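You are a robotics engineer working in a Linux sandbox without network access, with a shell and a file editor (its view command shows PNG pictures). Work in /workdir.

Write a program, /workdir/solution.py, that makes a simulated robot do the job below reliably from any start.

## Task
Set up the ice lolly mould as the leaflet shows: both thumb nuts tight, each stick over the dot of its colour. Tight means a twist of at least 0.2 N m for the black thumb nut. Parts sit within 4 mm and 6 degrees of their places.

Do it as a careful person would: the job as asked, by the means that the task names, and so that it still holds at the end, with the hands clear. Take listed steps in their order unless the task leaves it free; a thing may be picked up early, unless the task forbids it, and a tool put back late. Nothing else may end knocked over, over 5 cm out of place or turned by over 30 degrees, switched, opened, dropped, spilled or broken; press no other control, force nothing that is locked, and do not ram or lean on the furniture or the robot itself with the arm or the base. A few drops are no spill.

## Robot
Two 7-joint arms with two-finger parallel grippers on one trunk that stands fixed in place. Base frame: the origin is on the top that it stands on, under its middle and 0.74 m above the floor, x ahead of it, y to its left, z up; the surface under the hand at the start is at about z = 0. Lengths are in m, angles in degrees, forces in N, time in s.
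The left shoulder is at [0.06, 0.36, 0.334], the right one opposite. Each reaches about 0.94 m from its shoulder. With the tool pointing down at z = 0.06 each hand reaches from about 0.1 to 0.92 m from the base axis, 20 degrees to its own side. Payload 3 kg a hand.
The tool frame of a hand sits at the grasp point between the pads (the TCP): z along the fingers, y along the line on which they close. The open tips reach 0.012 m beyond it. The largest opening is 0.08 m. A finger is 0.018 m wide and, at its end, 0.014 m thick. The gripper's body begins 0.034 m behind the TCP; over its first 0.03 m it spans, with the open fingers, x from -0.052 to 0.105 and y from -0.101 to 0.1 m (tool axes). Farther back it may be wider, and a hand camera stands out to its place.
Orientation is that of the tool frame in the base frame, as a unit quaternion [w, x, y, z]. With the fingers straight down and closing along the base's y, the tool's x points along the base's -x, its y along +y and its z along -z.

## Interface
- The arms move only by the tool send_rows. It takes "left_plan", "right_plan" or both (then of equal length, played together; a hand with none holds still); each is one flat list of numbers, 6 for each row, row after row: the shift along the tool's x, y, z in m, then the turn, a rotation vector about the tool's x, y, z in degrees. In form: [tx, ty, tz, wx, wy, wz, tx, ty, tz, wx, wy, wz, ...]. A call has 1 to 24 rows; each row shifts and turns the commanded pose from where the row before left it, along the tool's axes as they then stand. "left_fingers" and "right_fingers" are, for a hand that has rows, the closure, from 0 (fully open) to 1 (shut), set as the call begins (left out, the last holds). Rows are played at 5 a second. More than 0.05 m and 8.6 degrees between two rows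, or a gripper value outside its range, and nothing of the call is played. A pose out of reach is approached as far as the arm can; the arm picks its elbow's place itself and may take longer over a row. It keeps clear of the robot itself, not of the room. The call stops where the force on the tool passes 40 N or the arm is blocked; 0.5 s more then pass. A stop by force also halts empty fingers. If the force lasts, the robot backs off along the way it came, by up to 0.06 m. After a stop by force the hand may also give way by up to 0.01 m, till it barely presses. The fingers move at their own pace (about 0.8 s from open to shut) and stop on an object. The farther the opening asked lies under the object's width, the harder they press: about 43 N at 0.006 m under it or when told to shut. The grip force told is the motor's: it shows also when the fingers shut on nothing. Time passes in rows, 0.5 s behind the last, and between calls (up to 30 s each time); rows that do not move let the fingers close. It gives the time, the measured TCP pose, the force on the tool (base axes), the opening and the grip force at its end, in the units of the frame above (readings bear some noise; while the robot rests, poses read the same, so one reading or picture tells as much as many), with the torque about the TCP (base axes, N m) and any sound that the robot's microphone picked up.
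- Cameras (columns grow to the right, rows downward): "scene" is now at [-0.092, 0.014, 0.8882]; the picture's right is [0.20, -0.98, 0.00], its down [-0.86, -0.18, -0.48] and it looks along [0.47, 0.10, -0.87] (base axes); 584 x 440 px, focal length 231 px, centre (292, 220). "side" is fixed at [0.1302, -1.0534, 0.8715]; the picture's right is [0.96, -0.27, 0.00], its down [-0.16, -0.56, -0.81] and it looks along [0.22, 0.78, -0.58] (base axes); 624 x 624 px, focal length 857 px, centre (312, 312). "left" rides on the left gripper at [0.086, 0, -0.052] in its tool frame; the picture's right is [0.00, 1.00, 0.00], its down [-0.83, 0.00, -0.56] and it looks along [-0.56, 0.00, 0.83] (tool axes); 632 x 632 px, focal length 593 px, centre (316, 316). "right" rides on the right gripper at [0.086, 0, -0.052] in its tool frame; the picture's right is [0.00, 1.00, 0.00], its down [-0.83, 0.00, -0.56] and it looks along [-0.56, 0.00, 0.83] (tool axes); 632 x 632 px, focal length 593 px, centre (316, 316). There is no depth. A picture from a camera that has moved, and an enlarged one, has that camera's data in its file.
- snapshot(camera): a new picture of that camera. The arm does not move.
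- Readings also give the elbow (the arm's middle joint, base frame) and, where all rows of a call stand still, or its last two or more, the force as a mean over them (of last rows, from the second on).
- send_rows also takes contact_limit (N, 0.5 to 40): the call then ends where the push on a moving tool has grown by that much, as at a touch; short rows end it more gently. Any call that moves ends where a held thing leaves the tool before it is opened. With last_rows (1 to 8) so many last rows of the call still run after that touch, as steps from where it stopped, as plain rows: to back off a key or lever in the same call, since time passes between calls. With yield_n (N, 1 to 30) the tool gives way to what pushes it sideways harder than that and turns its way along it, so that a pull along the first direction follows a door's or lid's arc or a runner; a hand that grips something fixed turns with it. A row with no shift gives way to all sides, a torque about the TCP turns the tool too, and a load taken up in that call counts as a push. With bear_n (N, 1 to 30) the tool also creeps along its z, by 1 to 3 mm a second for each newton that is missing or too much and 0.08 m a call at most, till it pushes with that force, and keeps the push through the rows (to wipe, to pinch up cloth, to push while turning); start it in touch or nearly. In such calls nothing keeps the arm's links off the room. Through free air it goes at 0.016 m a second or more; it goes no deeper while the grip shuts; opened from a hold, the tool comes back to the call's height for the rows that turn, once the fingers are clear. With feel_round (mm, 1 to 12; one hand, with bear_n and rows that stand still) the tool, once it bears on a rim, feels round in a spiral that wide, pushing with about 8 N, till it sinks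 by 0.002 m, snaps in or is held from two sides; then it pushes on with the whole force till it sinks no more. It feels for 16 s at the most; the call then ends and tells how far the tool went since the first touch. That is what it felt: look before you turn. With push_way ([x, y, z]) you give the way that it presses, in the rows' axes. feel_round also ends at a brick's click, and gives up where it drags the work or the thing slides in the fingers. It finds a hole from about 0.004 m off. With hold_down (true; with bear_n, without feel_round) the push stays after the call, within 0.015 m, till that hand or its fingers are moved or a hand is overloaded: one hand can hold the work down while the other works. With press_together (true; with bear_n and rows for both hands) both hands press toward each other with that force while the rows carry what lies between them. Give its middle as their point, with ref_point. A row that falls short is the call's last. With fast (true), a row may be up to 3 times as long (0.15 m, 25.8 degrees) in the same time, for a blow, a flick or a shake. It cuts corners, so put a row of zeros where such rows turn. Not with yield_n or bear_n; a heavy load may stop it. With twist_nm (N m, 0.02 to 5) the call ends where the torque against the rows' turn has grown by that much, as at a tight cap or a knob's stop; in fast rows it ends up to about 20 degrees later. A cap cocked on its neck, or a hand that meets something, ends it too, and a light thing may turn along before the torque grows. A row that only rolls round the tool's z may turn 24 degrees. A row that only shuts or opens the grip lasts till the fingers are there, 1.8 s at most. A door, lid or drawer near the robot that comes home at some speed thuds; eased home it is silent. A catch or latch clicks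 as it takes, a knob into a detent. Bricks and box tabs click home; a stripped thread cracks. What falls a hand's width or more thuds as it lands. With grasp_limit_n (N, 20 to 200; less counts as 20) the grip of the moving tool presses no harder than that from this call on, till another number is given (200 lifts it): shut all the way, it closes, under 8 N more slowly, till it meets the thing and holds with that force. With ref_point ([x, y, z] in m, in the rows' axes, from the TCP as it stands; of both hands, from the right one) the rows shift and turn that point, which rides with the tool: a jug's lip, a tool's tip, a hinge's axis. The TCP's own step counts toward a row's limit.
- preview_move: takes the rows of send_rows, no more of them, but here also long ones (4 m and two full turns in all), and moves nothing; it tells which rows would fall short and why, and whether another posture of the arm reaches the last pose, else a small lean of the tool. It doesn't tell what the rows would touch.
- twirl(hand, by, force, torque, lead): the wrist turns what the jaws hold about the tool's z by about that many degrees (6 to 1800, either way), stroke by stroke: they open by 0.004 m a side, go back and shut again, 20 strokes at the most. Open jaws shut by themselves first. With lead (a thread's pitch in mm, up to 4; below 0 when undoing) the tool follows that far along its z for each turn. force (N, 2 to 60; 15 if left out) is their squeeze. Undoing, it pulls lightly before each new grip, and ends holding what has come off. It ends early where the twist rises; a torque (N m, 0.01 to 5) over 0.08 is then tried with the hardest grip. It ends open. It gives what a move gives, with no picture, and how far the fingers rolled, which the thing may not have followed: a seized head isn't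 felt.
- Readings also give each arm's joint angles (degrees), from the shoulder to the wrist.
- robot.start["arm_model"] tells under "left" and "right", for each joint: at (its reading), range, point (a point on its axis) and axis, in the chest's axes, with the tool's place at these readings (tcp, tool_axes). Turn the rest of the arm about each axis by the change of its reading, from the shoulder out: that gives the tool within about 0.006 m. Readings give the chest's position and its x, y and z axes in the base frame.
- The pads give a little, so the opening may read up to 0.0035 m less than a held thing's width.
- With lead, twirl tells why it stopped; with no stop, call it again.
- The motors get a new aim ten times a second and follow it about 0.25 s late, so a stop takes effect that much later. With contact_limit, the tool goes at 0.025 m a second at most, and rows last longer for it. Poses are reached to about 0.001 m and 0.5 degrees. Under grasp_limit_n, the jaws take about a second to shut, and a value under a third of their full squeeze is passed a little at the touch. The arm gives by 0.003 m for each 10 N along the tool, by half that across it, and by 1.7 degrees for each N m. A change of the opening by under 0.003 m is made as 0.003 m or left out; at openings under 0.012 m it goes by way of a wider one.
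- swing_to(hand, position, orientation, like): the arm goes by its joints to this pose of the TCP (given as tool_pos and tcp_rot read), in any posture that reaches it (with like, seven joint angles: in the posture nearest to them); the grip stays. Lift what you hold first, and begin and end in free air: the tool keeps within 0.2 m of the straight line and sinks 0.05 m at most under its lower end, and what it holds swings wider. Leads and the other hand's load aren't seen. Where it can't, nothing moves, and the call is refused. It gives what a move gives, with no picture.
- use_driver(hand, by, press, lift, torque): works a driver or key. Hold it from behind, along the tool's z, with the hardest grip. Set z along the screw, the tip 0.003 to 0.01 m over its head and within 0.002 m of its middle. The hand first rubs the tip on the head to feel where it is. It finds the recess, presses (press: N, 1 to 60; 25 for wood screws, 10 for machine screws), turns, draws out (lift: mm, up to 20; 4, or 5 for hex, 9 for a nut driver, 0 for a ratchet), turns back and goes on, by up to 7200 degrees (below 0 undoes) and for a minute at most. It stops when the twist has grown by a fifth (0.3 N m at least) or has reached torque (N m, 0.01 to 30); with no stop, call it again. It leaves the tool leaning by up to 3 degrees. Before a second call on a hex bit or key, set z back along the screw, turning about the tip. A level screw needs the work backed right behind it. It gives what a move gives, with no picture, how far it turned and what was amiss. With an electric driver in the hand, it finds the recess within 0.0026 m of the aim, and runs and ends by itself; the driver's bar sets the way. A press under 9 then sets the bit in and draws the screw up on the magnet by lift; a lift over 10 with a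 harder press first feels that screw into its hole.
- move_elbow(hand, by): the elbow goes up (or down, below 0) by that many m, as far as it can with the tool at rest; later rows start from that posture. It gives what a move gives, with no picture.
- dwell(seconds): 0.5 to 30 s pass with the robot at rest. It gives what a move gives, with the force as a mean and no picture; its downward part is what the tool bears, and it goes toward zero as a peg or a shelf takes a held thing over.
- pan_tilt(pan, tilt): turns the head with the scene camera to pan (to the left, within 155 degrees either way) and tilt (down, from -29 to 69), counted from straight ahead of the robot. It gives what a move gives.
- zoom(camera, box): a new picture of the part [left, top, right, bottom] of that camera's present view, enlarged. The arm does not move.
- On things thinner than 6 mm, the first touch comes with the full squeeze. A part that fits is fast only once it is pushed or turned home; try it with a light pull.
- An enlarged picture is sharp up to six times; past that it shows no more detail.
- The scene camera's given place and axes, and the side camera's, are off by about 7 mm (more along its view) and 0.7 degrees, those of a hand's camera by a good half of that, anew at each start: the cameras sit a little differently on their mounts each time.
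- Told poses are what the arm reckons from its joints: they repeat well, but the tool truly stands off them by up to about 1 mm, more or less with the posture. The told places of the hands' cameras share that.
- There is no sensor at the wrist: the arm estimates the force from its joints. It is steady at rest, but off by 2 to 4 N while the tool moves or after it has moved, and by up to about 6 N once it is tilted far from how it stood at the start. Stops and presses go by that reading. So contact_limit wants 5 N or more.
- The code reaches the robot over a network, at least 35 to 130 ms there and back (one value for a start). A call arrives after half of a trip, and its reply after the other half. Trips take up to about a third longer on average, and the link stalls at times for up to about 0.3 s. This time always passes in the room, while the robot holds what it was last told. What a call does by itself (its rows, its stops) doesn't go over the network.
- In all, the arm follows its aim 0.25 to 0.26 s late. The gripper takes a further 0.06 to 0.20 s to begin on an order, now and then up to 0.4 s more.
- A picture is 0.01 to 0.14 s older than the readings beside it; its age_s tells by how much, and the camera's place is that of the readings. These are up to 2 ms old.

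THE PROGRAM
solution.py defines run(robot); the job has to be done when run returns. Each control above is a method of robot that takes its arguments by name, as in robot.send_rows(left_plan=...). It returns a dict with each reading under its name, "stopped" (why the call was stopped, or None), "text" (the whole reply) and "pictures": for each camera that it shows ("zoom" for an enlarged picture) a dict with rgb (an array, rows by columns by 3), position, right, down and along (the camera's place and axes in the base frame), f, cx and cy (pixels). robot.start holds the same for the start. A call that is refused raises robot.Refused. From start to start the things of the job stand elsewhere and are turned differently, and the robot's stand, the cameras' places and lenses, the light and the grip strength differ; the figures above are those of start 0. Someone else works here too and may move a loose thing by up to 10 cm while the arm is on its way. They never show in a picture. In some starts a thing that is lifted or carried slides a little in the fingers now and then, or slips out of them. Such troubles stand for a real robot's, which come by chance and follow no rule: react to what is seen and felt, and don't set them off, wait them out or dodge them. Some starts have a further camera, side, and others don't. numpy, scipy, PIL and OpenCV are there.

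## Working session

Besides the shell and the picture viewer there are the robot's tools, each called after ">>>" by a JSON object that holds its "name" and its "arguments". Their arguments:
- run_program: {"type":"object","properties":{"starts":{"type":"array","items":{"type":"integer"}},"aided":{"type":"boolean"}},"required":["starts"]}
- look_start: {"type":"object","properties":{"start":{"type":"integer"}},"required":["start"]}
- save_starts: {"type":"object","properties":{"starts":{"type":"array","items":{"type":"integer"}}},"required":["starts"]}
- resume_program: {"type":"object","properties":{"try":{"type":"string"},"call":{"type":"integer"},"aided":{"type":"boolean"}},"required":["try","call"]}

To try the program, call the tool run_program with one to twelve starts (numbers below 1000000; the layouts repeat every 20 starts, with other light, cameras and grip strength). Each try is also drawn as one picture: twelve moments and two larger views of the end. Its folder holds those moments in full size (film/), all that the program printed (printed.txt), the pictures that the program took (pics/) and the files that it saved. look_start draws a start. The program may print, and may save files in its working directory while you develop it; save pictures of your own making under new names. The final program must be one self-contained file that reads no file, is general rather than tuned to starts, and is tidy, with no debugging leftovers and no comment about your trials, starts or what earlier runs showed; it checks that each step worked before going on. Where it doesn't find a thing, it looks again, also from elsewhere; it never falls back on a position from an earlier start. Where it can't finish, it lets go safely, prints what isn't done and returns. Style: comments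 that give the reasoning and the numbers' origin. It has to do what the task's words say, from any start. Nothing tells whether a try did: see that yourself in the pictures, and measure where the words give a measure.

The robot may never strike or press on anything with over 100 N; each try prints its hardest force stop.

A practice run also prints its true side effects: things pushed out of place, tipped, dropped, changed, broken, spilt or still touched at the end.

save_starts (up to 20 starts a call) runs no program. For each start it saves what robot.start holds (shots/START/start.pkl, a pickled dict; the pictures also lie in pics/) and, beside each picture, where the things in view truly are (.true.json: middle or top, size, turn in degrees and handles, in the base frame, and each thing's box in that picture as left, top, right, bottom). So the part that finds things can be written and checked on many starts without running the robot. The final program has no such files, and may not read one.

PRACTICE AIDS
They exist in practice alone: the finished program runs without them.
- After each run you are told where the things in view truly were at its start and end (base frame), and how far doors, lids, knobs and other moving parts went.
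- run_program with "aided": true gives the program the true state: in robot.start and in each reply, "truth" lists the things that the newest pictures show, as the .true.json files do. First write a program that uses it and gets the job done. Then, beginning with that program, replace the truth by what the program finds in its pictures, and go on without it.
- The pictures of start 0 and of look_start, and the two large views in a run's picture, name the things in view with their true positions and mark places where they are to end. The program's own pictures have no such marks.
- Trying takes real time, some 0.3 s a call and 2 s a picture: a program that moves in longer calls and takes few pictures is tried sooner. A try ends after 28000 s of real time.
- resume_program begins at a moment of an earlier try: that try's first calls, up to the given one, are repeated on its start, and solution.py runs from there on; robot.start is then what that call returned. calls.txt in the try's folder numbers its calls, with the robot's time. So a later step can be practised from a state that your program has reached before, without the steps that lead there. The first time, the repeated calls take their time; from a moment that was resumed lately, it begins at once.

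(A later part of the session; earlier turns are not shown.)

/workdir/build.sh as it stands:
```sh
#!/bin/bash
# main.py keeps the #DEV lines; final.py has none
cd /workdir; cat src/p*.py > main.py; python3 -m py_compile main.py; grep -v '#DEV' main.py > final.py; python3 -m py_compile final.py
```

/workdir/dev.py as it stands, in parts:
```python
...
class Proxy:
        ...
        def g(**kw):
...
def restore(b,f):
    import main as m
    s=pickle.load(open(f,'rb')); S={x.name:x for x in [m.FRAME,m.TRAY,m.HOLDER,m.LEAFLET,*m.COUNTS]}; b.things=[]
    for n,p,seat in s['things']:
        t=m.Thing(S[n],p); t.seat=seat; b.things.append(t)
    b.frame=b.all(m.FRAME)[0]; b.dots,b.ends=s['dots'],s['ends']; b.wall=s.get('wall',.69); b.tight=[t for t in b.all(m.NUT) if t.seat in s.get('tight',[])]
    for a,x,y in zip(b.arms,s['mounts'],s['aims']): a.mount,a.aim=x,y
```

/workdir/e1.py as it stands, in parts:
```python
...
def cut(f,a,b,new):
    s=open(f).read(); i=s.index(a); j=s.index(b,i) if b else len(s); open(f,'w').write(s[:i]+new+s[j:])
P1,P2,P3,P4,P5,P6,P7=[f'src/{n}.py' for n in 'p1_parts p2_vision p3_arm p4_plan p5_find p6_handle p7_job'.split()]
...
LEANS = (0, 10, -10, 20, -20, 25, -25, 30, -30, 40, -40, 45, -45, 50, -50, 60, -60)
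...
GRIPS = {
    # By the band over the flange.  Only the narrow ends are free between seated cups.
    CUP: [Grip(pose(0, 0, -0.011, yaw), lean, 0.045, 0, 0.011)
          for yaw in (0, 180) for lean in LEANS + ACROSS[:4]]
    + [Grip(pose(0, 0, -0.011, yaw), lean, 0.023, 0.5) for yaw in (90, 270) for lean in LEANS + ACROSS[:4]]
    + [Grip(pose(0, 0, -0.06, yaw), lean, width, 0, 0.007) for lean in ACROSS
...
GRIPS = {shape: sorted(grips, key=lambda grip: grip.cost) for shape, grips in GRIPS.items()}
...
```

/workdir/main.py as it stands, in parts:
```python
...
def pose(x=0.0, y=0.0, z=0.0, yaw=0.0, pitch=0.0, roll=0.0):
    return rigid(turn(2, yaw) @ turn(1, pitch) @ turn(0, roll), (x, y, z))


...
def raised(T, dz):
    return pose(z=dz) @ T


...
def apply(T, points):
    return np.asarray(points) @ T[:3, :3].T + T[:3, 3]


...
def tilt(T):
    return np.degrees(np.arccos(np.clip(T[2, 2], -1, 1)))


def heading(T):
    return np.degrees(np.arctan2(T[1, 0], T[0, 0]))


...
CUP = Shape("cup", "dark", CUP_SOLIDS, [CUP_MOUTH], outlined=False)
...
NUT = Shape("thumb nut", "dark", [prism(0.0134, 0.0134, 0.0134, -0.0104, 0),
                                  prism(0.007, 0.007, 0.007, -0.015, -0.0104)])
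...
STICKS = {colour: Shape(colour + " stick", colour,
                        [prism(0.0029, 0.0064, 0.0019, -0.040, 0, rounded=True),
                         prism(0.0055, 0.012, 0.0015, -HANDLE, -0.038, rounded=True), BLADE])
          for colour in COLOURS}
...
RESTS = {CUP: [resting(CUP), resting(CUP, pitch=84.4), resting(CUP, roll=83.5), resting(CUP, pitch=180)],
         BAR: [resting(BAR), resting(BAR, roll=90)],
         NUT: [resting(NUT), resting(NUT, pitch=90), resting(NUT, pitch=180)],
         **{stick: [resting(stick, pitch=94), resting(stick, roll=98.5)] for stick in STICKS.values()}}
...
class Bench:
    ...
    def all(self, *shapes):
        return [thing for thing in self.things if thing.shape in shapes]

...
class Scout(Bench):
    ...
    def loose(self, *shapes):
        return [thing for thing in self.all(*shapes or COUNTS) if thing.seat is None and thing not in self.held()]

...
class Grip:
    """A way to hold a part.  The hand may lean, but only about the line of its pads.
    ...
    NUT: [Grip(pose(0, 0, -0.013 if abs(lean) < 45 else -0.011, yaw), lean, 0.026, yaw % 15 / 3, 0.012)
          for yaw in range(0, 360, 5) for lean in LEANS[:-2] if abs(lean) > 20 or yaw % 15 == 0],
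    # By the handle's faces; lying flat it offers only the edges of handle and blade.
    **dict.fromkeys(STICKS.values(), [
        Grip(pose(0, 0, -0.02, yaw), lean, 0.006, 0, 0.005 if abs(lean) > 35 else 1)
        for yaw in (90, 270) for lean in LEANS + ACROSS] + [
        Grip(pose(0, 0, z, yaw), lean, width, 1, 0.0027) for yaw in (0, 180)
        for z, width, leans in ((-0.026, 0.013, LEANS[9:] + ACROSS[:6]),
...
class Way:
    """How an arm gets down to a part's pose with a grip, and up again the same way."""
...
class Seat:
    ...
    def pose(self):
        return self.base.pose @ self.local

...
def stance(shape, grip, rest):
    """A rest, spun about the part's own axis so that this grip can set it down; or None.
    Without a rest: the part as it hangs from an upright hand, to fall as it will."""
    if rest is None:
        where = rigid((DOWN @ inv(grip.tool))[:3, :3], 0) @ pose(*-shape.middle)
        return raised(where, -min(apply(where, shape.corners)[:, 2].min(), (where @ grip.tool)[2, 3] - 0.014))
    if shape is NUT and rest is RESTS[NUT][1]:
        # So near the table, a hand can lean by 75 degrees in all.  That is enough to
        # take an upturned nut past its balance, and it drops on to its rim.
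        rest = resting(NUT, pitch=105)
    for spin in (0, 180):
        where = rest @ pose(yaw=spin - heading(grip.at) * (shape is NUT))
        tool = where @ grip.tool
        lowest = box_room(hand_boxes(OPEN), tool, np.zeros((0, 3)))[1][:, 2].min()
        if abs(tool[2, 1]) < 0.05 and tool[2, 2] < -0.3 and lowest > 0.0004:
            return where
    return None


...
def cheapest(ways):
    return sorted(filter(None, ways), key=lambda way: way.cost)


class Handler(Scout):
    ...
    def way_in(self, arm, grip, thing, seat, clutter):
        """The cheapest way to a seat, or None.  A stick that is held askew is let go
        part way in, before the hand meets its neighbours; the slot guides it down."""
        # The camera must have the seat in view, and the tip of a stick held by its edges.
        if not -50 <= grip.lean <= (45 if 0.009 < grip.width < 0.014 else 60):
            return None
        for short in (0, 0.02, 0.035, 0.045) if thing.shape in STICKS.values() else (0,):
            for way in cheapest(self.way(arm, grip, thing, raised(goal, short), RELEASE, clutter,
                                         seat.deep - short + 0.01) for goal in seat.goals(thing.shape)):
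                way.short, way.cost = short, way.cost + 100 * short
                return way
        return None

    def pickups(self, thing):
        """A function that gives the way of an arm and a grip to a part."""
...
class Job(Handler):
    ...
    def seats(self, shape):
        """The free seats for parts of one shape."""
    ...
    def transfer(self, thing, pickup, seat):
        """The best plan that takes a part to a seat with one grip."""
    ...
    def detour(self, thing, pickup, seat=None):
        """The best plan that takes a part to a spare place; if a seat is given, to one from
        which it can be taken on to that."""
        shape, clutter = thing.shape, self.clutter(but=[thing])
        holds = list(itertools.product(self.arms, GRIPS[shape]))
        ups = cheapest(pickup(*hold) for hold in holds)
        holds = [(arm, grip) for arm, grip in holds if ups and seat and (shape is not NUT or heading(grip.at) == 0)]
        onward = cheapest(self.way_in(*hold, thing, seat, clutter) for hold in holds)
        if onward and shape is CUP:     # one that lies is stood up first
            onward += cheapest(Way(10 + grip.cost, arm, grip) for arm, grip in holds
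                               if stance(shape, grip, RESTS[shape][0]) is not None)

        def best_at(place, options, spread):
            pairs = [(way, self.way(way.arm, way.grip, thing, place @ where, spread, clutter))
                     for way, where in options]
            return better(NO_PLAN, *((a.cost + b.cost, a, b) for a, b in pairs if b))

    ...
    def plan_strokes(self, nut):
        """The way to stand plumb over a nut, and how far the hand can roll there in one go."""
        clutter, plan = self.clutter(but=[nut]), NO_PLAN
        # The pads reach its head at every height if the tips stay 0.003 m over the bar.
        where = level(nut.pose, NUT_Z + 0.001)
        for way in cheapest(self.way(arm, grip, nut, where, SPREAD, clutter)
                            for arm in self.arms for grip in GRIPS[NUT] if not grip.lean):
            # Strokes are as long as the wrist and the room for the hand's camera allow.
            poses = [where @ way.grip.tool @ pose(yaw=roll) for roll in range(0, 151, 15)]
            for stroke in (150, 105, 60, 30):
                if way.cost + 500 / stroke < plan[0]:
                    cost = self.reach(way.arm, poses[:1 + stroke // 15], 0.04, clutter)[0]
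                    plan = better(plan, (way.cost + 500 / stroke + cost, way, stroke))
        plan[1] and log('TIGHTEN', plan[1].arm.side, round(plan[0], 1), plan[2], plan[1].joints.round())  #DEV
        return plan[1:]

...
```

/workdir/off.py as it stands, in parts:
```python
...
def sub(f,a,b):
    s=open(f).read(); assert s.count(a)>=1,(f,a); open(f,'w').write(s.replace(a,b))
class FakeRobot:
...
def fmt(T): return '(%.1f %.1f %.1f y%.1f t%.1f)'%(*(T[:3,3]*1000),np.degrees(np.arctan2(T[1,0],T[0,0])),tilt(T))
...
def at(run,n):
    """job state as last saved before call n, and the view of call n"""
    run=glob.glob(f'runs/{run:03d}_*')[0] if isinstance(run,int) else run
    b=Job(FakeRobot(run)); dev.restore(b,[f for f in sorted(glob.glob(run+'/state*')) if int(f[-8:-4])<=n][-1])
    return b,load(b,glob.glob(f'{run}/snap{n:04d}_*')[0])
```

```bash
cd /workdir && export OMP_NUM_THREADS=1 && cat > e2.py <<'EOF'
from e1 import *
cut(P6,'    if shape is NUT and rest is RESTS[NUT][1]:','        tool = where @ grip.tool\n        lowest','''    # So near the table a hand can lean by only 75 degrees in all.  But a nut that is let go
    # within 20 degrees of a rest rocks into it: from its back to its rim, and so to its foot.
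    for rock, spin in itertools.product((0, 15, -15, 20, -20) if shape is NUT else (0,), (0, 180)):
        where = pose(pitch=rock) @ rest @ pose(yaw=spin - heading(grip.at) * (shape is NUT))
        where = raised(where, -apply(where, shape.corners)[:, 2].min())
''')
sub(P6,'''for lean in LEANS[:-2] if abs(lean) > 20 or yaw % 15 == 0],
''','''for lean in LEANS[:-2] if abs(lean) > 20 or yaw % 15 == 0]
    + [Grip(pose(0, 0, -0.005, yaw, 90) @ pose(0, 0, -0.008, side), lean, 0.026, 4)        # on its rim
       for yaw in range(0, 360, 10) for side in (0, 180) for lean in (0, -20)]
    + [Grip(pose(0, 0, -0.002, yaw, 180), lean, 0.026, 2 * (not lean), 0.012)              # on its back
       for yaw in range(0, 360, 15) for lean in (0, -20, -25, 45, 50)],
''')
cut(P7,'        if onward and shape is CUP:','        def best_at','''        if onward and shape in (CUP, NUT):      # these may have to be righted in stages
            onward += cheapest(Way(10 + grip.cost, arm, grip) for arm, grip in holds
                               if stance(shape, grip, RESTS[shape][grip.at[2, 2] < -0.5 and 1 or 0]) is not None)

''')
sub(P7,'RESTS[shape][grip.at[2, 2] < -0.5 and 1 or 0]','RESTS[shape][int(tilt(grip.at) > 170)]')
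sub(P7,'''(shape is not NUT or heading(grip.at) == 0)''','''(shape is not NUT or grip.at[1, 1] == 1)''')
sub(P6,'''pose(yaw=spin - heading(grip.at) * (shape is NUT))''','''pose(yaw=spin + round_by)''')
sub(P6,'''    # So near the table a hand''','''    round_by = np.degrees(np.arctan2(*grip.at[:2, 1])) if shape is NUT else 0
    # So near the table a hand''')
sub(P6,'''        if not -50 <= grip.lean <=''','''        if tilt(grip.at) or not -50 <= grip.lean <=''')
sub(P7,'''for grip in GRIPS[NUT] if not grip.lean)''','''for grip in GRIPS[NUT] if not grip.cost)''')
EOF
python3 e2.py && ./build.sh && cat > t1.py <<'EOF'
from off import *
run='runs/021_start31'
b=Job(FakeRobot(run)); dev.restore(b,sorted(glob.glob(run+'/state*'))[0]); dev._L=sys.stdout
for sh in (NUT,):
  for r in RESTS[sh]:
    print(sh.name,round(tilt(r)),sorted({(round(tilt(g.at)),g.lean,round(tilt(w))) for g in GRIPS[sh] if (w:=stance(sh,g,r)) is not None}))
b.things=[t for t in b.things if t.shape not in STICKS.values()]
n=b.loose(NUT)[0]; n.pose=pose(.3,-.4,.02,30)@RESTS[NUT][2]
seat=b.seats(NUT)[0]
for k in range(4):
    t=time.time(); pk=b.pickups(n)
    c,u,d=b.transfer(n,pk,seat)
    if u: print('direct',c,u.arm.side,u.grip.lean,time.time()-t); break
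    c,u,d=b.detour(n,pk,seat); print('detour',c,u.arm.side,u.grip.lean,tilt(u.grip.at),fmt(d.where),time.time()-t)
    r=min(RESTS[NUT],key=lambda r:abs(tilt(r)-tilt(d.where))); ax=d.where[:2,2]
    n.pose=pose(*d.where[:2,3],0,np.degrees(np.arctan2(ax[1],ax[0])))@r
EOF
python3 t1.py
```

```text
thumb nut 0 [(0, -45, 20), (0, -40, 15), (0, -30, 15), (0, -25, 0), (0, -20, 0), (0, -10, 0), (0, 0, 0), (0, 10, 0), (0, 20, 0), (0, 25, 0), (0, 30, 0), (0, 40, 0), (0, 45, 0), (0, 50, 0)]
thumb nut 90 [(0, -50, 90), (0, -45, 90), (0, -40, 90), (0, -30, 75), (0, -25, 75), (0, -20, 70), (0, 45, 70), (0, 50, 75), (90, -20, 90), (90, 0, 90), (180, -25, 105), (180, -20, 110), (180, 45, 110), (180, 50, 105)]
thumb nut 180 [(180, -25, 180), (180, -20, 180), (180, 0, 180), (180, 45, 180), (180, 50, 180)]
detour 6.3478625630599215 left -20 180.0 (540.0 391.6 12.5 y-168.8 t110.0) 8.696868658065796
direct 5.6416524622829405 left -40 0.14738750457763672
```

```bash
cd /workdir && ls && wc -l src/*.py && cat build.sh
```

```text
__pycache__
a.txt
b.txt
build.sh
cal7_avg0.npy
cal7_cam0.npy
cal7_cam1.npy
cal7_mix0.npy
cal7_mix1.npy
cal7_tool0.npy
dev.py
devlib.py
e1.py
e2.py
final.py
kin.py
lay.py
lg
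ln
m2.py
main.py
meas.py
mont.py
off.py
pics
runs
shots
sn
sol_dev.py
sol_mess.py
sol_nut.py
sol_stat.py
solution.py
src
src_019
src_023
start0
t1.py
t2.py
t3.py
t4.py
t4k.py
t5.py
t6.py
tr
tri.py
v
   249 src/p1_parts.py
   327 src/p2_vision.py
   251 src/p3_arm.py
   215 src/p4_plan.py
   398 src/p5_find.py
   423 src/p6_handle.py
   375 src/p7_job.py
  2238 total
#!/bin/bash
# main.py keeps the #DEV lines; final.py has none
cd /workdir; cat src/p*.py > main.py; python3 -m py_compile main.py; grep -v '#DEV' main.py > final.py; python3 -m py_compile final.py
```

```bash
cd /workdir && cat src/p1_parts.py
```

```text
"""Set up the ice lolly mould: cups, guide bar, thumb nuts, then the sticks.

There is no depth picture, so every thing is located by fitting the edges of its
known shape to the pictures.  The fits are under a millimetre wide, less than the
error of the arm and of the cameras' mounts; a part is therefore measured in the
hand, in the same picture as the place where it goes, before it is lowered.
Lengths are in m, angles in degrees, poses are 4 x 4 matrices in the base frame.
"""
import contextlib
import functools
import itertools
import re

import cv2
import numpy as np
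from numpy.linalg import inv, norm
from scipy.optimize import linear_sum_assignment
from scipy.spatial.distance import cdist
from scipy.spatial.transform import Rotation
from dev import log, fmt, save  #DEV


# ---------------------------------------------------------------- geometry

def turn(axis, degrees):
    """Rotation matrices about axis 0, 1 or 2, one for each angle given."""
    a = np.radians(np.asarray(degrees, float))
    i, j = (axis + 1) % 3, (axis + 2) % 3
    R = np.zeros(a.shape + (3, 3))
    R[..., axis, axis] = 1
    R[..., i, i] = R[..., j, j] = np.cos(a)
    R[..., j, i], R[..., i, j] = np.sin(a), -np.sin(a)
    return R


def rigid(R, p):
    T = np.eye(4)
    T[:3, :3], T[:3, 3] = R, p
    return T


def pose(x=0.0, y=0.0, z=0.0, yaw=0.0, pitch=0.0, roll=0.0):
    return rigid(turn(2, yaw) @ turn(1, pitch) @ turn(0, roll), (x, y, z))


def nudge(six):
    """The pose for a shift and a rotation vector."""
    return rigid(Rotation.from_rotvec(six[3:], degrees=True).as_matrix(), six[:3])


def rotvec(T):
    return Rotation.from_matrix(T[:3, :3]).as_rotvec(degrees=True)


def raised(T, dz):
    return pose(z=dz) @ T


def above(tool, height):
    """The tool raised in the plane of its pads, so that what lies between them stays so."""
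    return pose(*height * unit((0, 0, 1) - tool[2, 1] * tool[:3, 1])) @ tool


def blend(A, B, t):
    """The pose at a share t of the straight way between two poses."""
    return pose(*t * (B - A)[:3, 3]) @ A @ nudge(np.r_[0, 0, 0, t * rotvec(inv(A) @ B)])


def apply(T, points):
    return np.asarray(points) @ T[:3, :3].T + T[:3, 3]


def apart(A, B):
    """Distance and angle between two poses."""
    return norm(A[:3, 3] - B[:3, 3]), norm(rotvec(inv(A) @ B))


def near(A, B, distance, angle):
    d, a = apart(A, B)
    return d <= distance and a <= angle


def tilt(T):
    return np.degrees(np.arccos(np.clip(T[2, 2], -1, 1)))


def heading(T):
    return np.degrees(np.arctan2(T[1, 0], T[0, 0]))


def level(T, z):
    """The same pose set upright at a height."""
    return pose(T[0, 3], T[1, 3], z, heading(T))


def grid(*axes):
    return np.stack(np.meshgrid(*axes, indexing="ij"), -1).reshape(-1, len(axes))


def unit(v):
    return v / (norm(v, axis=-1, keepdims=True) + 1e-12)


def ring(hx, hy, corner, z, x=0.0, y=0.0):
    """A level rectangle with round corners, anticlockwise; hx and hy are half sizes."""
    points = []
    for quarter, (sx, sy) in enumerate([(1, 1), (-1, 1), (-1, -1), (1, -1)]):
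        for a in np.radians(90 * quarter + np.linspace(0, 90, 6)):
            points.append((x + sx * (hx - corner) + corner * np.cos(a),
                           y + sy * (hy - corner) + corner * np.sin(a), z))
    return np.array(points)


def prism(hx, hy, corner, bottom, top, x=0.0, y=0.0, rounded=False):
    """The corners of an upright convex solid; if rounded, its level edges are round too."""
    levels = corner * np.array([(0, 1), (0.3, 0.3), (1, 0)] if rounded else [(0, 0)])
    return np.vstack([ring(hx - less, hy - less, corner - less, z, x, y)
                      for less, inset in levels for z in (bottom + inset, top - inset)])


def along(loop, spacing):
    """Evenly spaced points on a closed polygon, and its direction at each."""
    steps = np.roll(loop, -1, 0) - loop
    ends = np.cumsum(norm(steps, axis=1))
    count = max(12, int(ends[-1] / spacing))
    at = (np.arange(count) + 0.5) / count * ends[-1]
    side = np.searchsorted(ends, at)
    way = unit(steps[side])
    return loop[side] + steps[side] - way * (ends[side] - at)[:, None], way


def skin(solid, spacing):
    """Points all over the box around a solid, for the checks of clearance."""
    low, high = solid.min(0), solid.max(0)
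    p = grid(*(np.linspace(a, b, int(np.ceil((b - a) / spacing)) + 1) for a, b in zip(low, high)))
    return p[(np.isclose(p, low) | np.isclose(p, high)).any(1)]


# ---------------------------------------------------------------- the things
# All sizes are those of the product, measured in calibrated close pictures.

class Shape:
    """A kind of thing.

    key: the picture channel (see View.key) in which it stands out.
    solids: convex pieces; with outlined, their silhouette counts as an edge.
    rims: further edges, on faces that look up.  Seen from above, a rim has the
    high side of the key on its left, so holes run clockwise.
    """

    def __init__(self, name, key, solids, rims=(), outlined=True, spacing=0.008):
        self.name, self.key, self.solids = name, key, solids
        self.rims, self.outlined = rims, outlined
        self.corners = np.vstack(solids)
        self.box = np.array([self.corners.min(0), self.corners.max(0)])
        self.middle = self.box.mean(0)
        self.skin = np.vstack([skin(solid, spacing) for solid in solids])
        self.depth = -self.box[0, 2]        # from the origin down to its foot


class Thing:
    def __init__(self, shape, where):
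        self.shape, self.pose = shape, where
        self.seat = None        # index of its pocket, stud or slot, once it is there

    @property
    def centre(self):
        return apply(self.pose, self.shape.middle)

    def solids(self):
        return [apply(self.pose, solid) for solid in self.shape.solids]


PLACES = 0.036 * (np.arange(6) - 2.5)       # pockets, slots and dots along the frame
STUDS = (-0.126, 0.126)
DECK_Z, RIM_Z, BAR_Z, STUD_Z = 0.075, 0.091, 0.099, 0.111      # tops, over the table
DOT_Y, DOT_Z = 0.040, 0.060
BOARD_Z = 0.020                             # thickness of the tray and the cup holder
COLOURS = ("pink", "yellow", "green")       # in the leaflet's order, steps 5 to 7

# Origin on the table under its middle, x along its length.
FRAME = Shape(
    "frame", "any",
    [prism(0.14, 0.04, 0, 0, DECK_Z)]
    + [prism(0.009, 0.009, 0.009, DECK_Z, RIM_Z, x) for x in STUDS]
    + [prism(0.004, 0.004, 0.004, RIM_Z, STUD_Z, x) for x in STUDS]
    + [prism(0.016, 0.06, 0, 0, 0.005, x) for x in (-0.124, 0.124)],
    [ring(0.1399, 0.0399, 0, DECK_Z)]
    + [ring(0.0124, 0.0233, 0.004, DECK_Z, x)[::-1] for x in PLACES],
    outlined=False, spacing=0.01)

# The parts have their origin in the middle of their top.
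CUP_SOLIDS = [prism(0.0115, 0.0225, 0.008, -0.013, 0),
              prism(0.0145, 0.0255, 0.009, -0.016, -0.013),
              np.vstack([ring(0.0115, 0.0225, 0.008, -0.016), ring(0.008, 0.018, 0.006, -0.082)])]
CUP_MOUTH = ring(0.0106, 0.0219, 0.007, 0)
CUP = Shape("cup", "dark", CUP_SOLIDS, [CUP_MOUTH], outlined=False)
CUP_SIDE = Shape("cup", "any", CUP_SOLIDS)      # as it looks where its mouth doesn't show
BAR = Shape(
    "guide bar", "blue", [prism(0.14, 0.015, 0.004, -0.008, 0)],
    [ring(0.002, 0.0056, 0, 0, x)[::-1] for x in PLACES]
    + [ring(0.0045, 0.0045, 0.0045, 0, x)[::-1] for x in STUDS])
NUT = Shape("thumb nut", "dark", [prism(0.0134, 0.0134, 0.0134, -0.0104, 0),
                                  prism(0.007, 0.007, 0.007, -0.015, -0.0104)])
HANDLE = 0.042              # from a stick's top to the underside of its collar
BLADE = np.vstack([ring(0.00125, half, 0.0002, z) for half, z in     # its end is rounded
                   ((0.0049, -0.040), (0.0049, -0.096), (0.0041, -0.0995), (0.0016, -0.102))])
STICKS = {colour: Shape(colour + " stick", colour,
                        [prism(0.0029, 0.0064, 0.0019, -0.040, 0, rounded=True),
                         prism(0.0055, 0.012, 0.0015, -HANDLE, -0.038, rounded=True), BLADE])
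          for colour in COLOURS}

COUNTS = {CUP: 6, BAR: 1, NUT: 2, **{stick: 2 for stick in STICKS.values()}}


def resting(shape, **turns):
    """The pose of a part that is turned like this and set on the table, over the origin."""
    T = pose(**turns) @ pose(*-shape.middle)
    return raised(T, -apply(T, shape.corners)[:, 2].min())


# How each part can come to rest, the handiest way first.  Flange and collar prop
# a lying cup and stick up by a few degrees.
RESTS = {CUP: [resting(CUP), resting(CUP, pitch=84.4), resting(CUP, roll=83.5), resting(CUP, pitch=180)],
         BAR: [resting(BAR), resting(BAR, roll=90)],
         NUT: [resting(NUT), resting(NUT, pitch=90), resting(NUT, pitch=180)],
         **{stick: [resting(stick, pitch=94), resting(stick, roll=98.5)] for stick in STICKS.values()}}

# All the ways in which a fallen part may be turned, about 0.012 m apart at its ends.
ATTITUDES = {shape: Rotation.from_euler(axes, grid(*angles), degrees=True).as_matrix()
             for shape, axes, *angles in [
                 (CUP, "ZYZ", range(0, 360, 15), range(0, 181, 15), range(0, 180, 45)),
                 (BAR, "ZYX", range(0, 180, 4), range(-24, 25, 6), (0, 90)),
                 (NUT, "ZYZ", range(0, 360, 30), range(0, 181, 30), [0]),
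                 *[(stick, "ZYZ", range(0, 360, 12), range(0, 181, 15), (0, 90)) for stick in STICKS.values()]]}

TRAY = Shape("tray", "any", [prism(0.135, 0.15, 0.012, -BOARD_Z, 0)],
             [ring(0.135, 0.15, 0.012, 0)], outlined=False, spacing=0.012)
TRAY_SLOTS = list(itertools.product((-0.095, -0.035, 0.025), (0.02, 0.10)))
HOLDER = Shape("cup holder", "blue", [prism(0.135, 0.15, 0.012, -BOARD_Z, 0)], spacing=0.012)

# A board that leans back, as a stair of thin slabs; origin under its front edge.
LEAFLET = Shape(
    "leaflet", "any",
    [np.array([(x, y, z) for y in (-0.21, 0.21) for z in (0.265 * t, 0.265 * (t + 0.1))
               for x in (z * 0.193 / 0.265, 0.2)]) for t in np.arange(10) / 10],
    outlined=False, spacing=0.03)
```

```bash
cd /workdir && cat src/p2_vision.py
```

```text
# ---------------------------------------------------------------- seeing

# Each key is high on its own colour and about zero or less on grey and on the others.
KEYS = {"dark": lambda r, g, b: -(r + g + b) / 3,
        "pink": lambda r, g, b: r - g,
        "yellow": lambda r, g, b: np.minimum(r, g) - b,
        "green": lambda r, g, b: g - np.maximum(r, b),
        "blue": lambda r, g, b: b - r}
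# The share of a pixel's brightness that the key reaches on that colour, taken half
# way between the part itself and the beige table under a colour cast.
PURITY = {"pink": 0.38, "yellow": 0.33, "green": 0.2, "blue": 0.25}
# A step of the key (of 255) that is surely an edge and not grain.  Bare steel on
# the table ("any": all three colours, either way round) is the faintest.
STEP = {"any": 8, "dark": 20, "pink": 15, "yellow": 15, "green": 10, "blue": 10}


def pick(image, uv):
    """Bilinear samples of an image at a 2-d array of pixel positions."""
    uv = uv.astype(np.float32)
    values = cv2.remap(image, uv[..., 0], uv[..., 1], cv2.INTER_LINEAR,
                       borderMode=cv2.BORDER_REPLICATE)
    return values.reshape(uv.shape[:2] + (-1,))


def within(uv, polygon, margin=0.0):
    """Which pixels lie in an anticlockwise convex polygon grown by the margin."""
    way = unit(np.roll(polygon, -1, 0) - polygon)
    inward = way[:, ::-1] * (1, -1)
    return (uv @ inward.T - (polygon * inward).sum(1) >= -margin).all(-1)


class View:
    """A picture, with the camera's pose; for a hand camera also the hand's state."""

    def __init__(self, picture, arm=None):
        self.rgb = cv2.GaussianBlur(np.asarray(picture["rgb"], np.float32), (0, 0), 0.7)
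        self.f = picture["f"]
        self.centre = np.array([picture["cx"], picture["cy"]]) - 0.5     # to array indices
        self.size = np.array(self.rgb.shape[1::-1])
        axes = np.stack([picture["right"], picture["down"], picture["along"]], 1)
        self.told = rigid(Rotation.from_matrix(axes).as_matrix(), picture["position"])
        self.arm, self.keys, self.fingers = arm, {"any": self.rgb}, []
        self.held, self.load = None, []
        if arm:
            # The picture's axes have a digit more than the tool's quaternion.
            self.tool = rigid((self.told @ inv(MOUNT))[:3, :3], arm.tool[:3, 3])
            self.fingers = [apply(self.tool, solid) for solid in finger_solids(arm.gap)]
            if arm.held:
                arm.held.pose = self.tool @ inv(arm.grasp)
                self.held, self.load = arm.held.shape, arm.held.solids()

    @property
    def camera(self):
        return self.tool @ self.arm.mount if self.arm else self.told

    def key(self, name):
        if name not in self.keys:
            key = KEYS[name](*cv2.split(self.rgb))
            # Against a stick, the differences among all other things must count for nothing.
            self.keys[name] = (key - PURITY[name] / 2 * self.rgb.max(2)).clip(0) if name in COLOURS else key
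        return self.keys[name]

    def project(self, points):
        c = apply(inv(self.camera), points)
        return self.centre + self.f * c[..., :2] / np.maximum(c[..., 2:], 0.005)

    def ground(self, uv, z):
        """Where the rays through pixels come down to a height; NaN if they don't."""
        eye, flat = self.camera[:3, 3], (uv - self.centre) / self.f
        rays = flat @ self.camera[:3, :2].T + self.camera[:3, 2]
        return eye + rays * (z - eye[2]) / np.where(rays[..., 2:] < 0, rays[..., 2:], np.nan)

    def shows(self, uv):
        return ((uv > 3) & (uv < self.size - 4)).all(-1)

    def hull(self, points):
        """Indices of the points on the silhouette, anticlockwise as seen."""
        rays = apply(inv(self.camera), points)
        ahead = unit(unit(rays).mean(0))       # a plane that has them all in front
        right = unit(np.cross((0, 1, 0), ahead))
        flat = rays @ np.stack([right, np.cross(ahead, right)], 1) / (rays @ ahead)[:, None]
        return cv2.convexHull(flat.astype(np.float32), clockwise=True, returnPoints=False)[:, 0]

    def covered(self, points, solids, margin):
        """Which points are in line with one of the solids, grown by margin pixels."""
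        eye = self.camera[:3, 3]
        rays = unit(points - eye)
        hit = np.zeros(points.shape[:-1], bool)
        for solid in solids:
            cone = solid[self.hull(solid)] - eye
            walls = unit(np.cross(np.roll(cone, -1, 0), cone))
            hit |= (rays @ walls.T > -margin / self.f).all(-1)
        return hit

    def mask(self, blockers):
        """A picture that is 0 on the fingers, their load and these solids, and else 1."""
        free = np.zeros(self.size[::-1], np.float32)
        free[3:-3, 3:-3] = 1
        for solid in [*self.fingers, *self.load, *blockers]:
            if apply(inv(self.camera), solid)[:, 2].min() > 0.01:
                cv2.fillConvexPoly(free, self.project(solid[self.hull(solid)]).astype(np.int32), 0)
        return free

    def colours(self, points):
        """The colours at those of the points that the picture shows."""
        uv = self.project(points)
        seen = self.shows(uv) & ~self.covered(points, self.fingers, 3)
        return pick(self.rgb, uv[None])[0][seen]

    def share(self, points, colour):
        """The share of all the points that are seen to have this colour."""
        rgb = self.colours(points)
        return np.sum(KEYS[colour](*rgb.T) > PURITY[colour] * (rgb.max(1) + 10)) / len(points)

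    def aspect(self, shape, where):
        """The shape as this camera has it: from under 20 degrees a cup's mouth is a sliver."""
        eye = unit(apply(inv(where), self.camera[:3, 3]))
        return CUP_SIDE if shape is CUP and (eye[2] < 0.34 or tilt(where) > 25) else shape

    def edges(self, shape, where, blockers=(), floor=-1):
        """Points (in the thing's own frame) and directions of the edges on show."""
        eye = apply(inv(where), self.camera[:3, 3])
        spacing = 5 * norm(eye) / self.f        # about five pixels
        found = [along(rim, spacing) for rim in shape.rims if eye[2] > rim[0, 2]]
        solids = [apply(where, solid) for solid in shape.solids] if shape.outlined else []
        for i, solid in enumerate(solids):
            points, ways = along(shape.solids[i][self.hull(solid)], spacing)
            free = ~self.covered(apply(where, points), solids[:i] + solids[i + 1:], 2)
            found.append((points[free], ways[free]))
        if not found:
            return np.zeros((2, 0, 3))
        points, ways = map(np.vstack, zip(*found))
        world = apply(where, points)
        blockers = [*self.fingers, *blockers, *(self.load if shape is not self.held else [])]
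        seen = self.shows(self.project(world)) & ~self.covered(world, blockers, 4)
        seen &= world[:, 2] > floor
        return points[seen], ways[seen]

    def normals(self, where, points, ways):
        """Pixel positions of edge points, and the directions to their high side."""
        uv = self.project(apply(where, points))
        way = unit(self.project(apply(where, points + 1e-4 * ways)) - uv)
        return uv, way[:, ::-1] * (1, -1)

    def steps(self, key, uv, normals, reach):
        """The key's step over two pixels, at each half pixel across each edge."""
        at = np.arange(-reach - 1.5, reach + 1.6, 0.5)
        profile = pick(self.key(key), uv[:, None] + normals[:, None] * at[:, None])
        step = profile[:, 4:] - profile[:, :-4]
        return at[2:-2], norm(step, axis=2) if key == "any" else step[..., 0]

    def snap(self, key, uv, normals, reach):
        """How far across each edge the picture has it, and whether it has one."""
        at, step = self.steps(key, uv, normals, reach)
        before, here, after = step[:, :-2], step[:, 1:-1], step[:, 2:]
        peaks = (here >= before) & (here > after) & (here > STEP[key])
        # Nearness counts for more than strength: highlights run beside many edges.
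        merit = peaks * np.sqrt(np.abs(here)) * np.exp(-(at[1:-1] / reach) ** 2)
        best = np.arange(len(uv)), merit.argmax(1)
        a, b, c = before[best], here[best], after[best]
        return at[1:-1][best[1]] + 0.25 * (a - c) / np.minimum(a - 2 * b + c, -1e-3), peaks[best]

    def slide(self, key, uv, normals, reach):
        """The shift of all the edges together that lays most of them on edges."""
        at, step = self.steps(key, uv, normals, 1.5 * reach)
        strength = np.tanh(step / (2 * STEP[key])).clip(0).astype(np.float32)
        strength = cv2.blur(cv2.dilate(strength, np.ones((1, 5))), (5, 1))
        span = np.linspace(-reach, reach, 2 * int(min(reach, 20)) + 1)
        shifts = grid(span, span)
        index = np.rint((shifts @ normals.T - at[0]) * 2).astype(int)
        merit = strength[np.arange(len(uv)), index].mean(1)
        return shifts[np.argmax(merit - 0.05 * norm(shifts, axis=1) / reach)]


def settle(shape, views, place, slack, reach, blockers=(), floor=-1, key=None):
    """Find the numbers for which place(numbers) lays the shape's edges on the pictures'.

    slack is how far each number may be expected to stray from zero, reach how many
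    pixels the edges may be off.  Also returns the share of the edges that were found.
    """
    slack = np.asarray(slack, float)
    x = np.zeros(len(slack))
    aspects = [view.aspect(shape, place(x)) for view in views]
    for stage, span in enumerate(np.minimum((8, 6, 4, 3, 2, 2), reach)):
        where, marks, wanted = place(x * slack), [], 0
        if stage in (0, 2):
            edges = [view.edges(shape, where, blockers, floor) for view, shape in zip(views, aspects)]
        for view, shape, (points, ways) in zip(views, aspects, edges):
            if len(points) < 8:
                continue
            uv, normals = view.normals(where, points, ways)
            # Its colour finds a stick, but makes it a pixel too thin or too thick, which
            # would put it 2 mm off along the view.  So its plain edges have the last word.
            channel = key or ("any" if shape.key in COLOURS and stage > 2 else shape.key)
            if stage == 0:
                uv = uv + view.slide(channel, uv, normals, reach)
            across, seen = view.snap(channel, uv, normals, span)
            marks.append((view, points[seen], normals[seen], ((uv * normals).sum(1) + across)[seen]))
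            wanted += len(points)
        if sum(len(mark[1]) for mark in marks) < 8:
            return place(0 * slack), 0.0

        def misses(x):
            where = place(x * slack)
            return np.concatenate([(view.project(apply(where, points)) * normals).sum(1) - aim
                                   for view, points, normals, aim in marks])

        for _ in range(3):
            miss = misses(x)
            J = np.stack([(misses(x + 1e-3 * e) - miss) / 1e-3 for e in np.eye(len(x))], 1)
            # Stray edges are weighted down.  Neighbouring points err alike, so a
            # picture counts as 100 readings at the most, each good to half the span.
            weight = min(1, 100 * len(marks) / len(miss)) * 4 / (span ** 2 + (3 * miss) ** 2)
            x -= np.linalg.solve(J.T * weight @ J + np.eye(len(x)), J.T * weight @ miss + x)
    return place(x * slack), np.sum(np.abs(misses(x)) < 1.5) / wanted


def fit(shape, guess, views, slack, reach=15, blockers=(), floor=-1, key=None):
    """The pose near the guess that fits the views.  slack: x, y, z and the turns about
    them, in level axes that are headed like the thing."""
    axes = level(guess, guess[2, 3])
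    rest = inv(axes) @ guess
    return settle(shape, views, lambda six: axes @ nudge(six) @ rest, slack, reach, blockers, floor, key)


def direction_maps(image, key, spread, valid=1):
    """One map of edge strength for each of 16 directions, spread over some cells.
    An edge that runs the wrong way counts against a match, so that clutter scores nothing."""
    slopes = np.stack(np.gradient(image, axis=(0, 1)), -1)
    steepest = norm(slopes, axis=-1).argmax(-1)[..., None, None]
    slope = np.take_along_axis(slopes, steepest, 2)[:, :, 0]
    strength, facing = np.tanh(1.5 * norm(slope, axis=-1) / STEP[key]) * valid, unit(slope)
    maps = []
    for a in np.arange(16) * np.pi / 8:
        c = facing @ np.float32([np.cos(a), np.sin(a)])
        c = np.abs(c) if key == "any" else c.clip(0)
        widened = cv2.dilate(strength * (1.3 * c ** 4 - 0.3), np.ones((spread, spread)))
        maps.append(cv2.blur(widened, (spread, spread), anchor=((spread - 1) // 2,) * 2))
    return np.array(maps)


def votes(maps, cells, normals, size):
    """How well edges at these cells match the maps, for each shift up to size."""
    total = np.zeros(size, np.float32)
    for (i, j), k in zip(cells, np.rint(np.arctan2(normals[:, 1], normals[:, 0]) * 8 / np.pi).astype(int)):
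        total += maps[k, i:i + size[0], j:j + size[1]]
    return total


def scan(view, shape, rest, yaws, count, blockers=(), around=None):
    """Search a picture for a thing that rests in the pose rest, shifted and turned.

    The picture is redrawn as a map at the thing's height, where its edges keep
    their size.  around: (x, y, half width) of the part to search, else the bench.
    Returns up to count poses, the likeliest first.
    """
    loops = [apply(rest, rim) for rim in shape.rims if rest[2, 2] > 0.5]
    hulls = [apply(rest, solid) for solid in shape.solids if shape.outlined]
    hulls = [h[cv2.convexHull(h[:, :2].astype(np.float32), returnPoints=False)[:, 0]] for h in hulls]
    extent = norm(np.vstack(loops + hulls)[:, :2], axis=1).max()
    cell = 0.001 if extent < 0.12 else 0.002
    marks = [along(loop, 3 * cell) for loop in loops]
    for i, hull in enumerate(hulls):
        points, ways = along(hull, 4 * cell)
        free = np.ones(len(points), bool)
        for other in hulls[:i] + hulls[i + 1:]:
            free &= ~within(points[:, :2], other[::-1, :2])
        marks.append((points[free], ways[free]))
    points, ways = map(np.vstack, zip(*marks))
    height = points[:, 2].mean()

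    low, high = np.array(BENCH)
    foot = view.ground(grid((0, 1), (0, 1)) * view.size, height)[:, :2]
    if np.isfinite(foot).all():
        low, high = np.maximum(low, foot.min(0)), np.minimum(high, foot.max(0))
    if around is not None:
        low = np.maximum(low, np.array(around[:2]) - around[2])
        high = np.minimum(high, np.array(around[:2]) + around[2])
    nx, ny = ((high - low) / cell).astype(int)
    if min(nx, ny) < 1:
        return []
    pad = int(extent / cell) + 2
    gx, gy = np.meshgrid(np.arange(-pad, nx + pad), np.arange(-pad, ny + pad), indexing="ij")
    uv = view.project(np.stack([low[0] + cell * gx, low[1] + cell * gy, height + 0 * gx], -1))
    maps = direction_maps(pick(view.key(shape.key), uv), shape.key, 2, pick(view.mask(blockers), uv)[..., 0] > 0.99)
    best, best_yaw = np.zeros((2, nx, ny), np.float32)
    for yaw in yaws:
        total = votes(maps, np.rint(points @ turn(2, yaw)[:2].T / cell).astype(int) + pad,
                      ways @ turn(2, yaw + 90).T, (nx, ny))
        best_yaw[total > best] = yaw
        best = np.maximum(best, total)
    found = []
    while len(found) < count and best.max() > 0.25 * len(points):
        i, j = np.unravel_index(best.argmax(), best.shape)
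        found.append(pose(low[0] + cell * i, low[1] + cell * j, 0, best_yaw[i, j]) @ rest)
        cv2.circle(best, (int(j), int(i)), int(0.018 / cell), 0, -1)
    return found


def hunt(shape, views, middle, taken):
    """The likeliest poses of a part in any attitude, up to 0.06 m aside of a point and
    0.02 m off its height, but not at the points taken.  Several views give the depth."""
    steps = np.arange(-20, 21) * 0.003
    places = middle + grid(steps, steps, steps[13:-13])
    places = places[cdist(places, np.reshape(taken, (-1, 3))).min(1, initial=1) > 0.018]
    outline = CUP_SIDE if shape is CUP else shape
    pad = int(norm(np.diff(shape.box, axis=0)) / 0.002)
    sheets = []
    for view in views:      # shrunk to cells of 0.002 m
        count = int(view.size[0] * apply(inv(view.camera), middle)[2] / view.f / 0.002)
        small = cv2.resize(view.key(outline.key), (count, count), interpolation=cv2.INTER_AREA)
        maps = direction_maps(np.atleast_3d(small).swapaxes(0, 1), outline.key, 3)
        scale = count / view.size[0]
        at = ((view.project(places) + 0.5) * scale).astype(int).clip(0, count - 1) @ (count, 1)
        sheets.append((view, np.pad(maps, ((0, 0), (pad, pad), (pad, pad))), count, scale, at))
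    found = []
    for R in ATTITUDES[shape]:
        where = rigid(R, middle - R @ shape.middle)
        total = np.where(places[:, 2] - middle[2] + apply(where, shape.corners)[:, 2].min() > -0.008, 0, -np.inf)
        for view, maps, count, scale, at in sheets if total.max() == 0 else ():
            uv, normals = view.normals(where, *(part[::2] for part in view.edges(outline, where)))
            cells = np.rint((uv - view.project(middle)) * scale).astype(int) + pad
            total += votes(maps, cells, normals, (count, count)).flat[at] - 0.3 * len(cells)
        found.append((total.max(), pose(*places[total.argmax()] - middle) @ where))
    return [where for _, where in sorted(found, key=lambda entry: -entry[0])[:25]]
```

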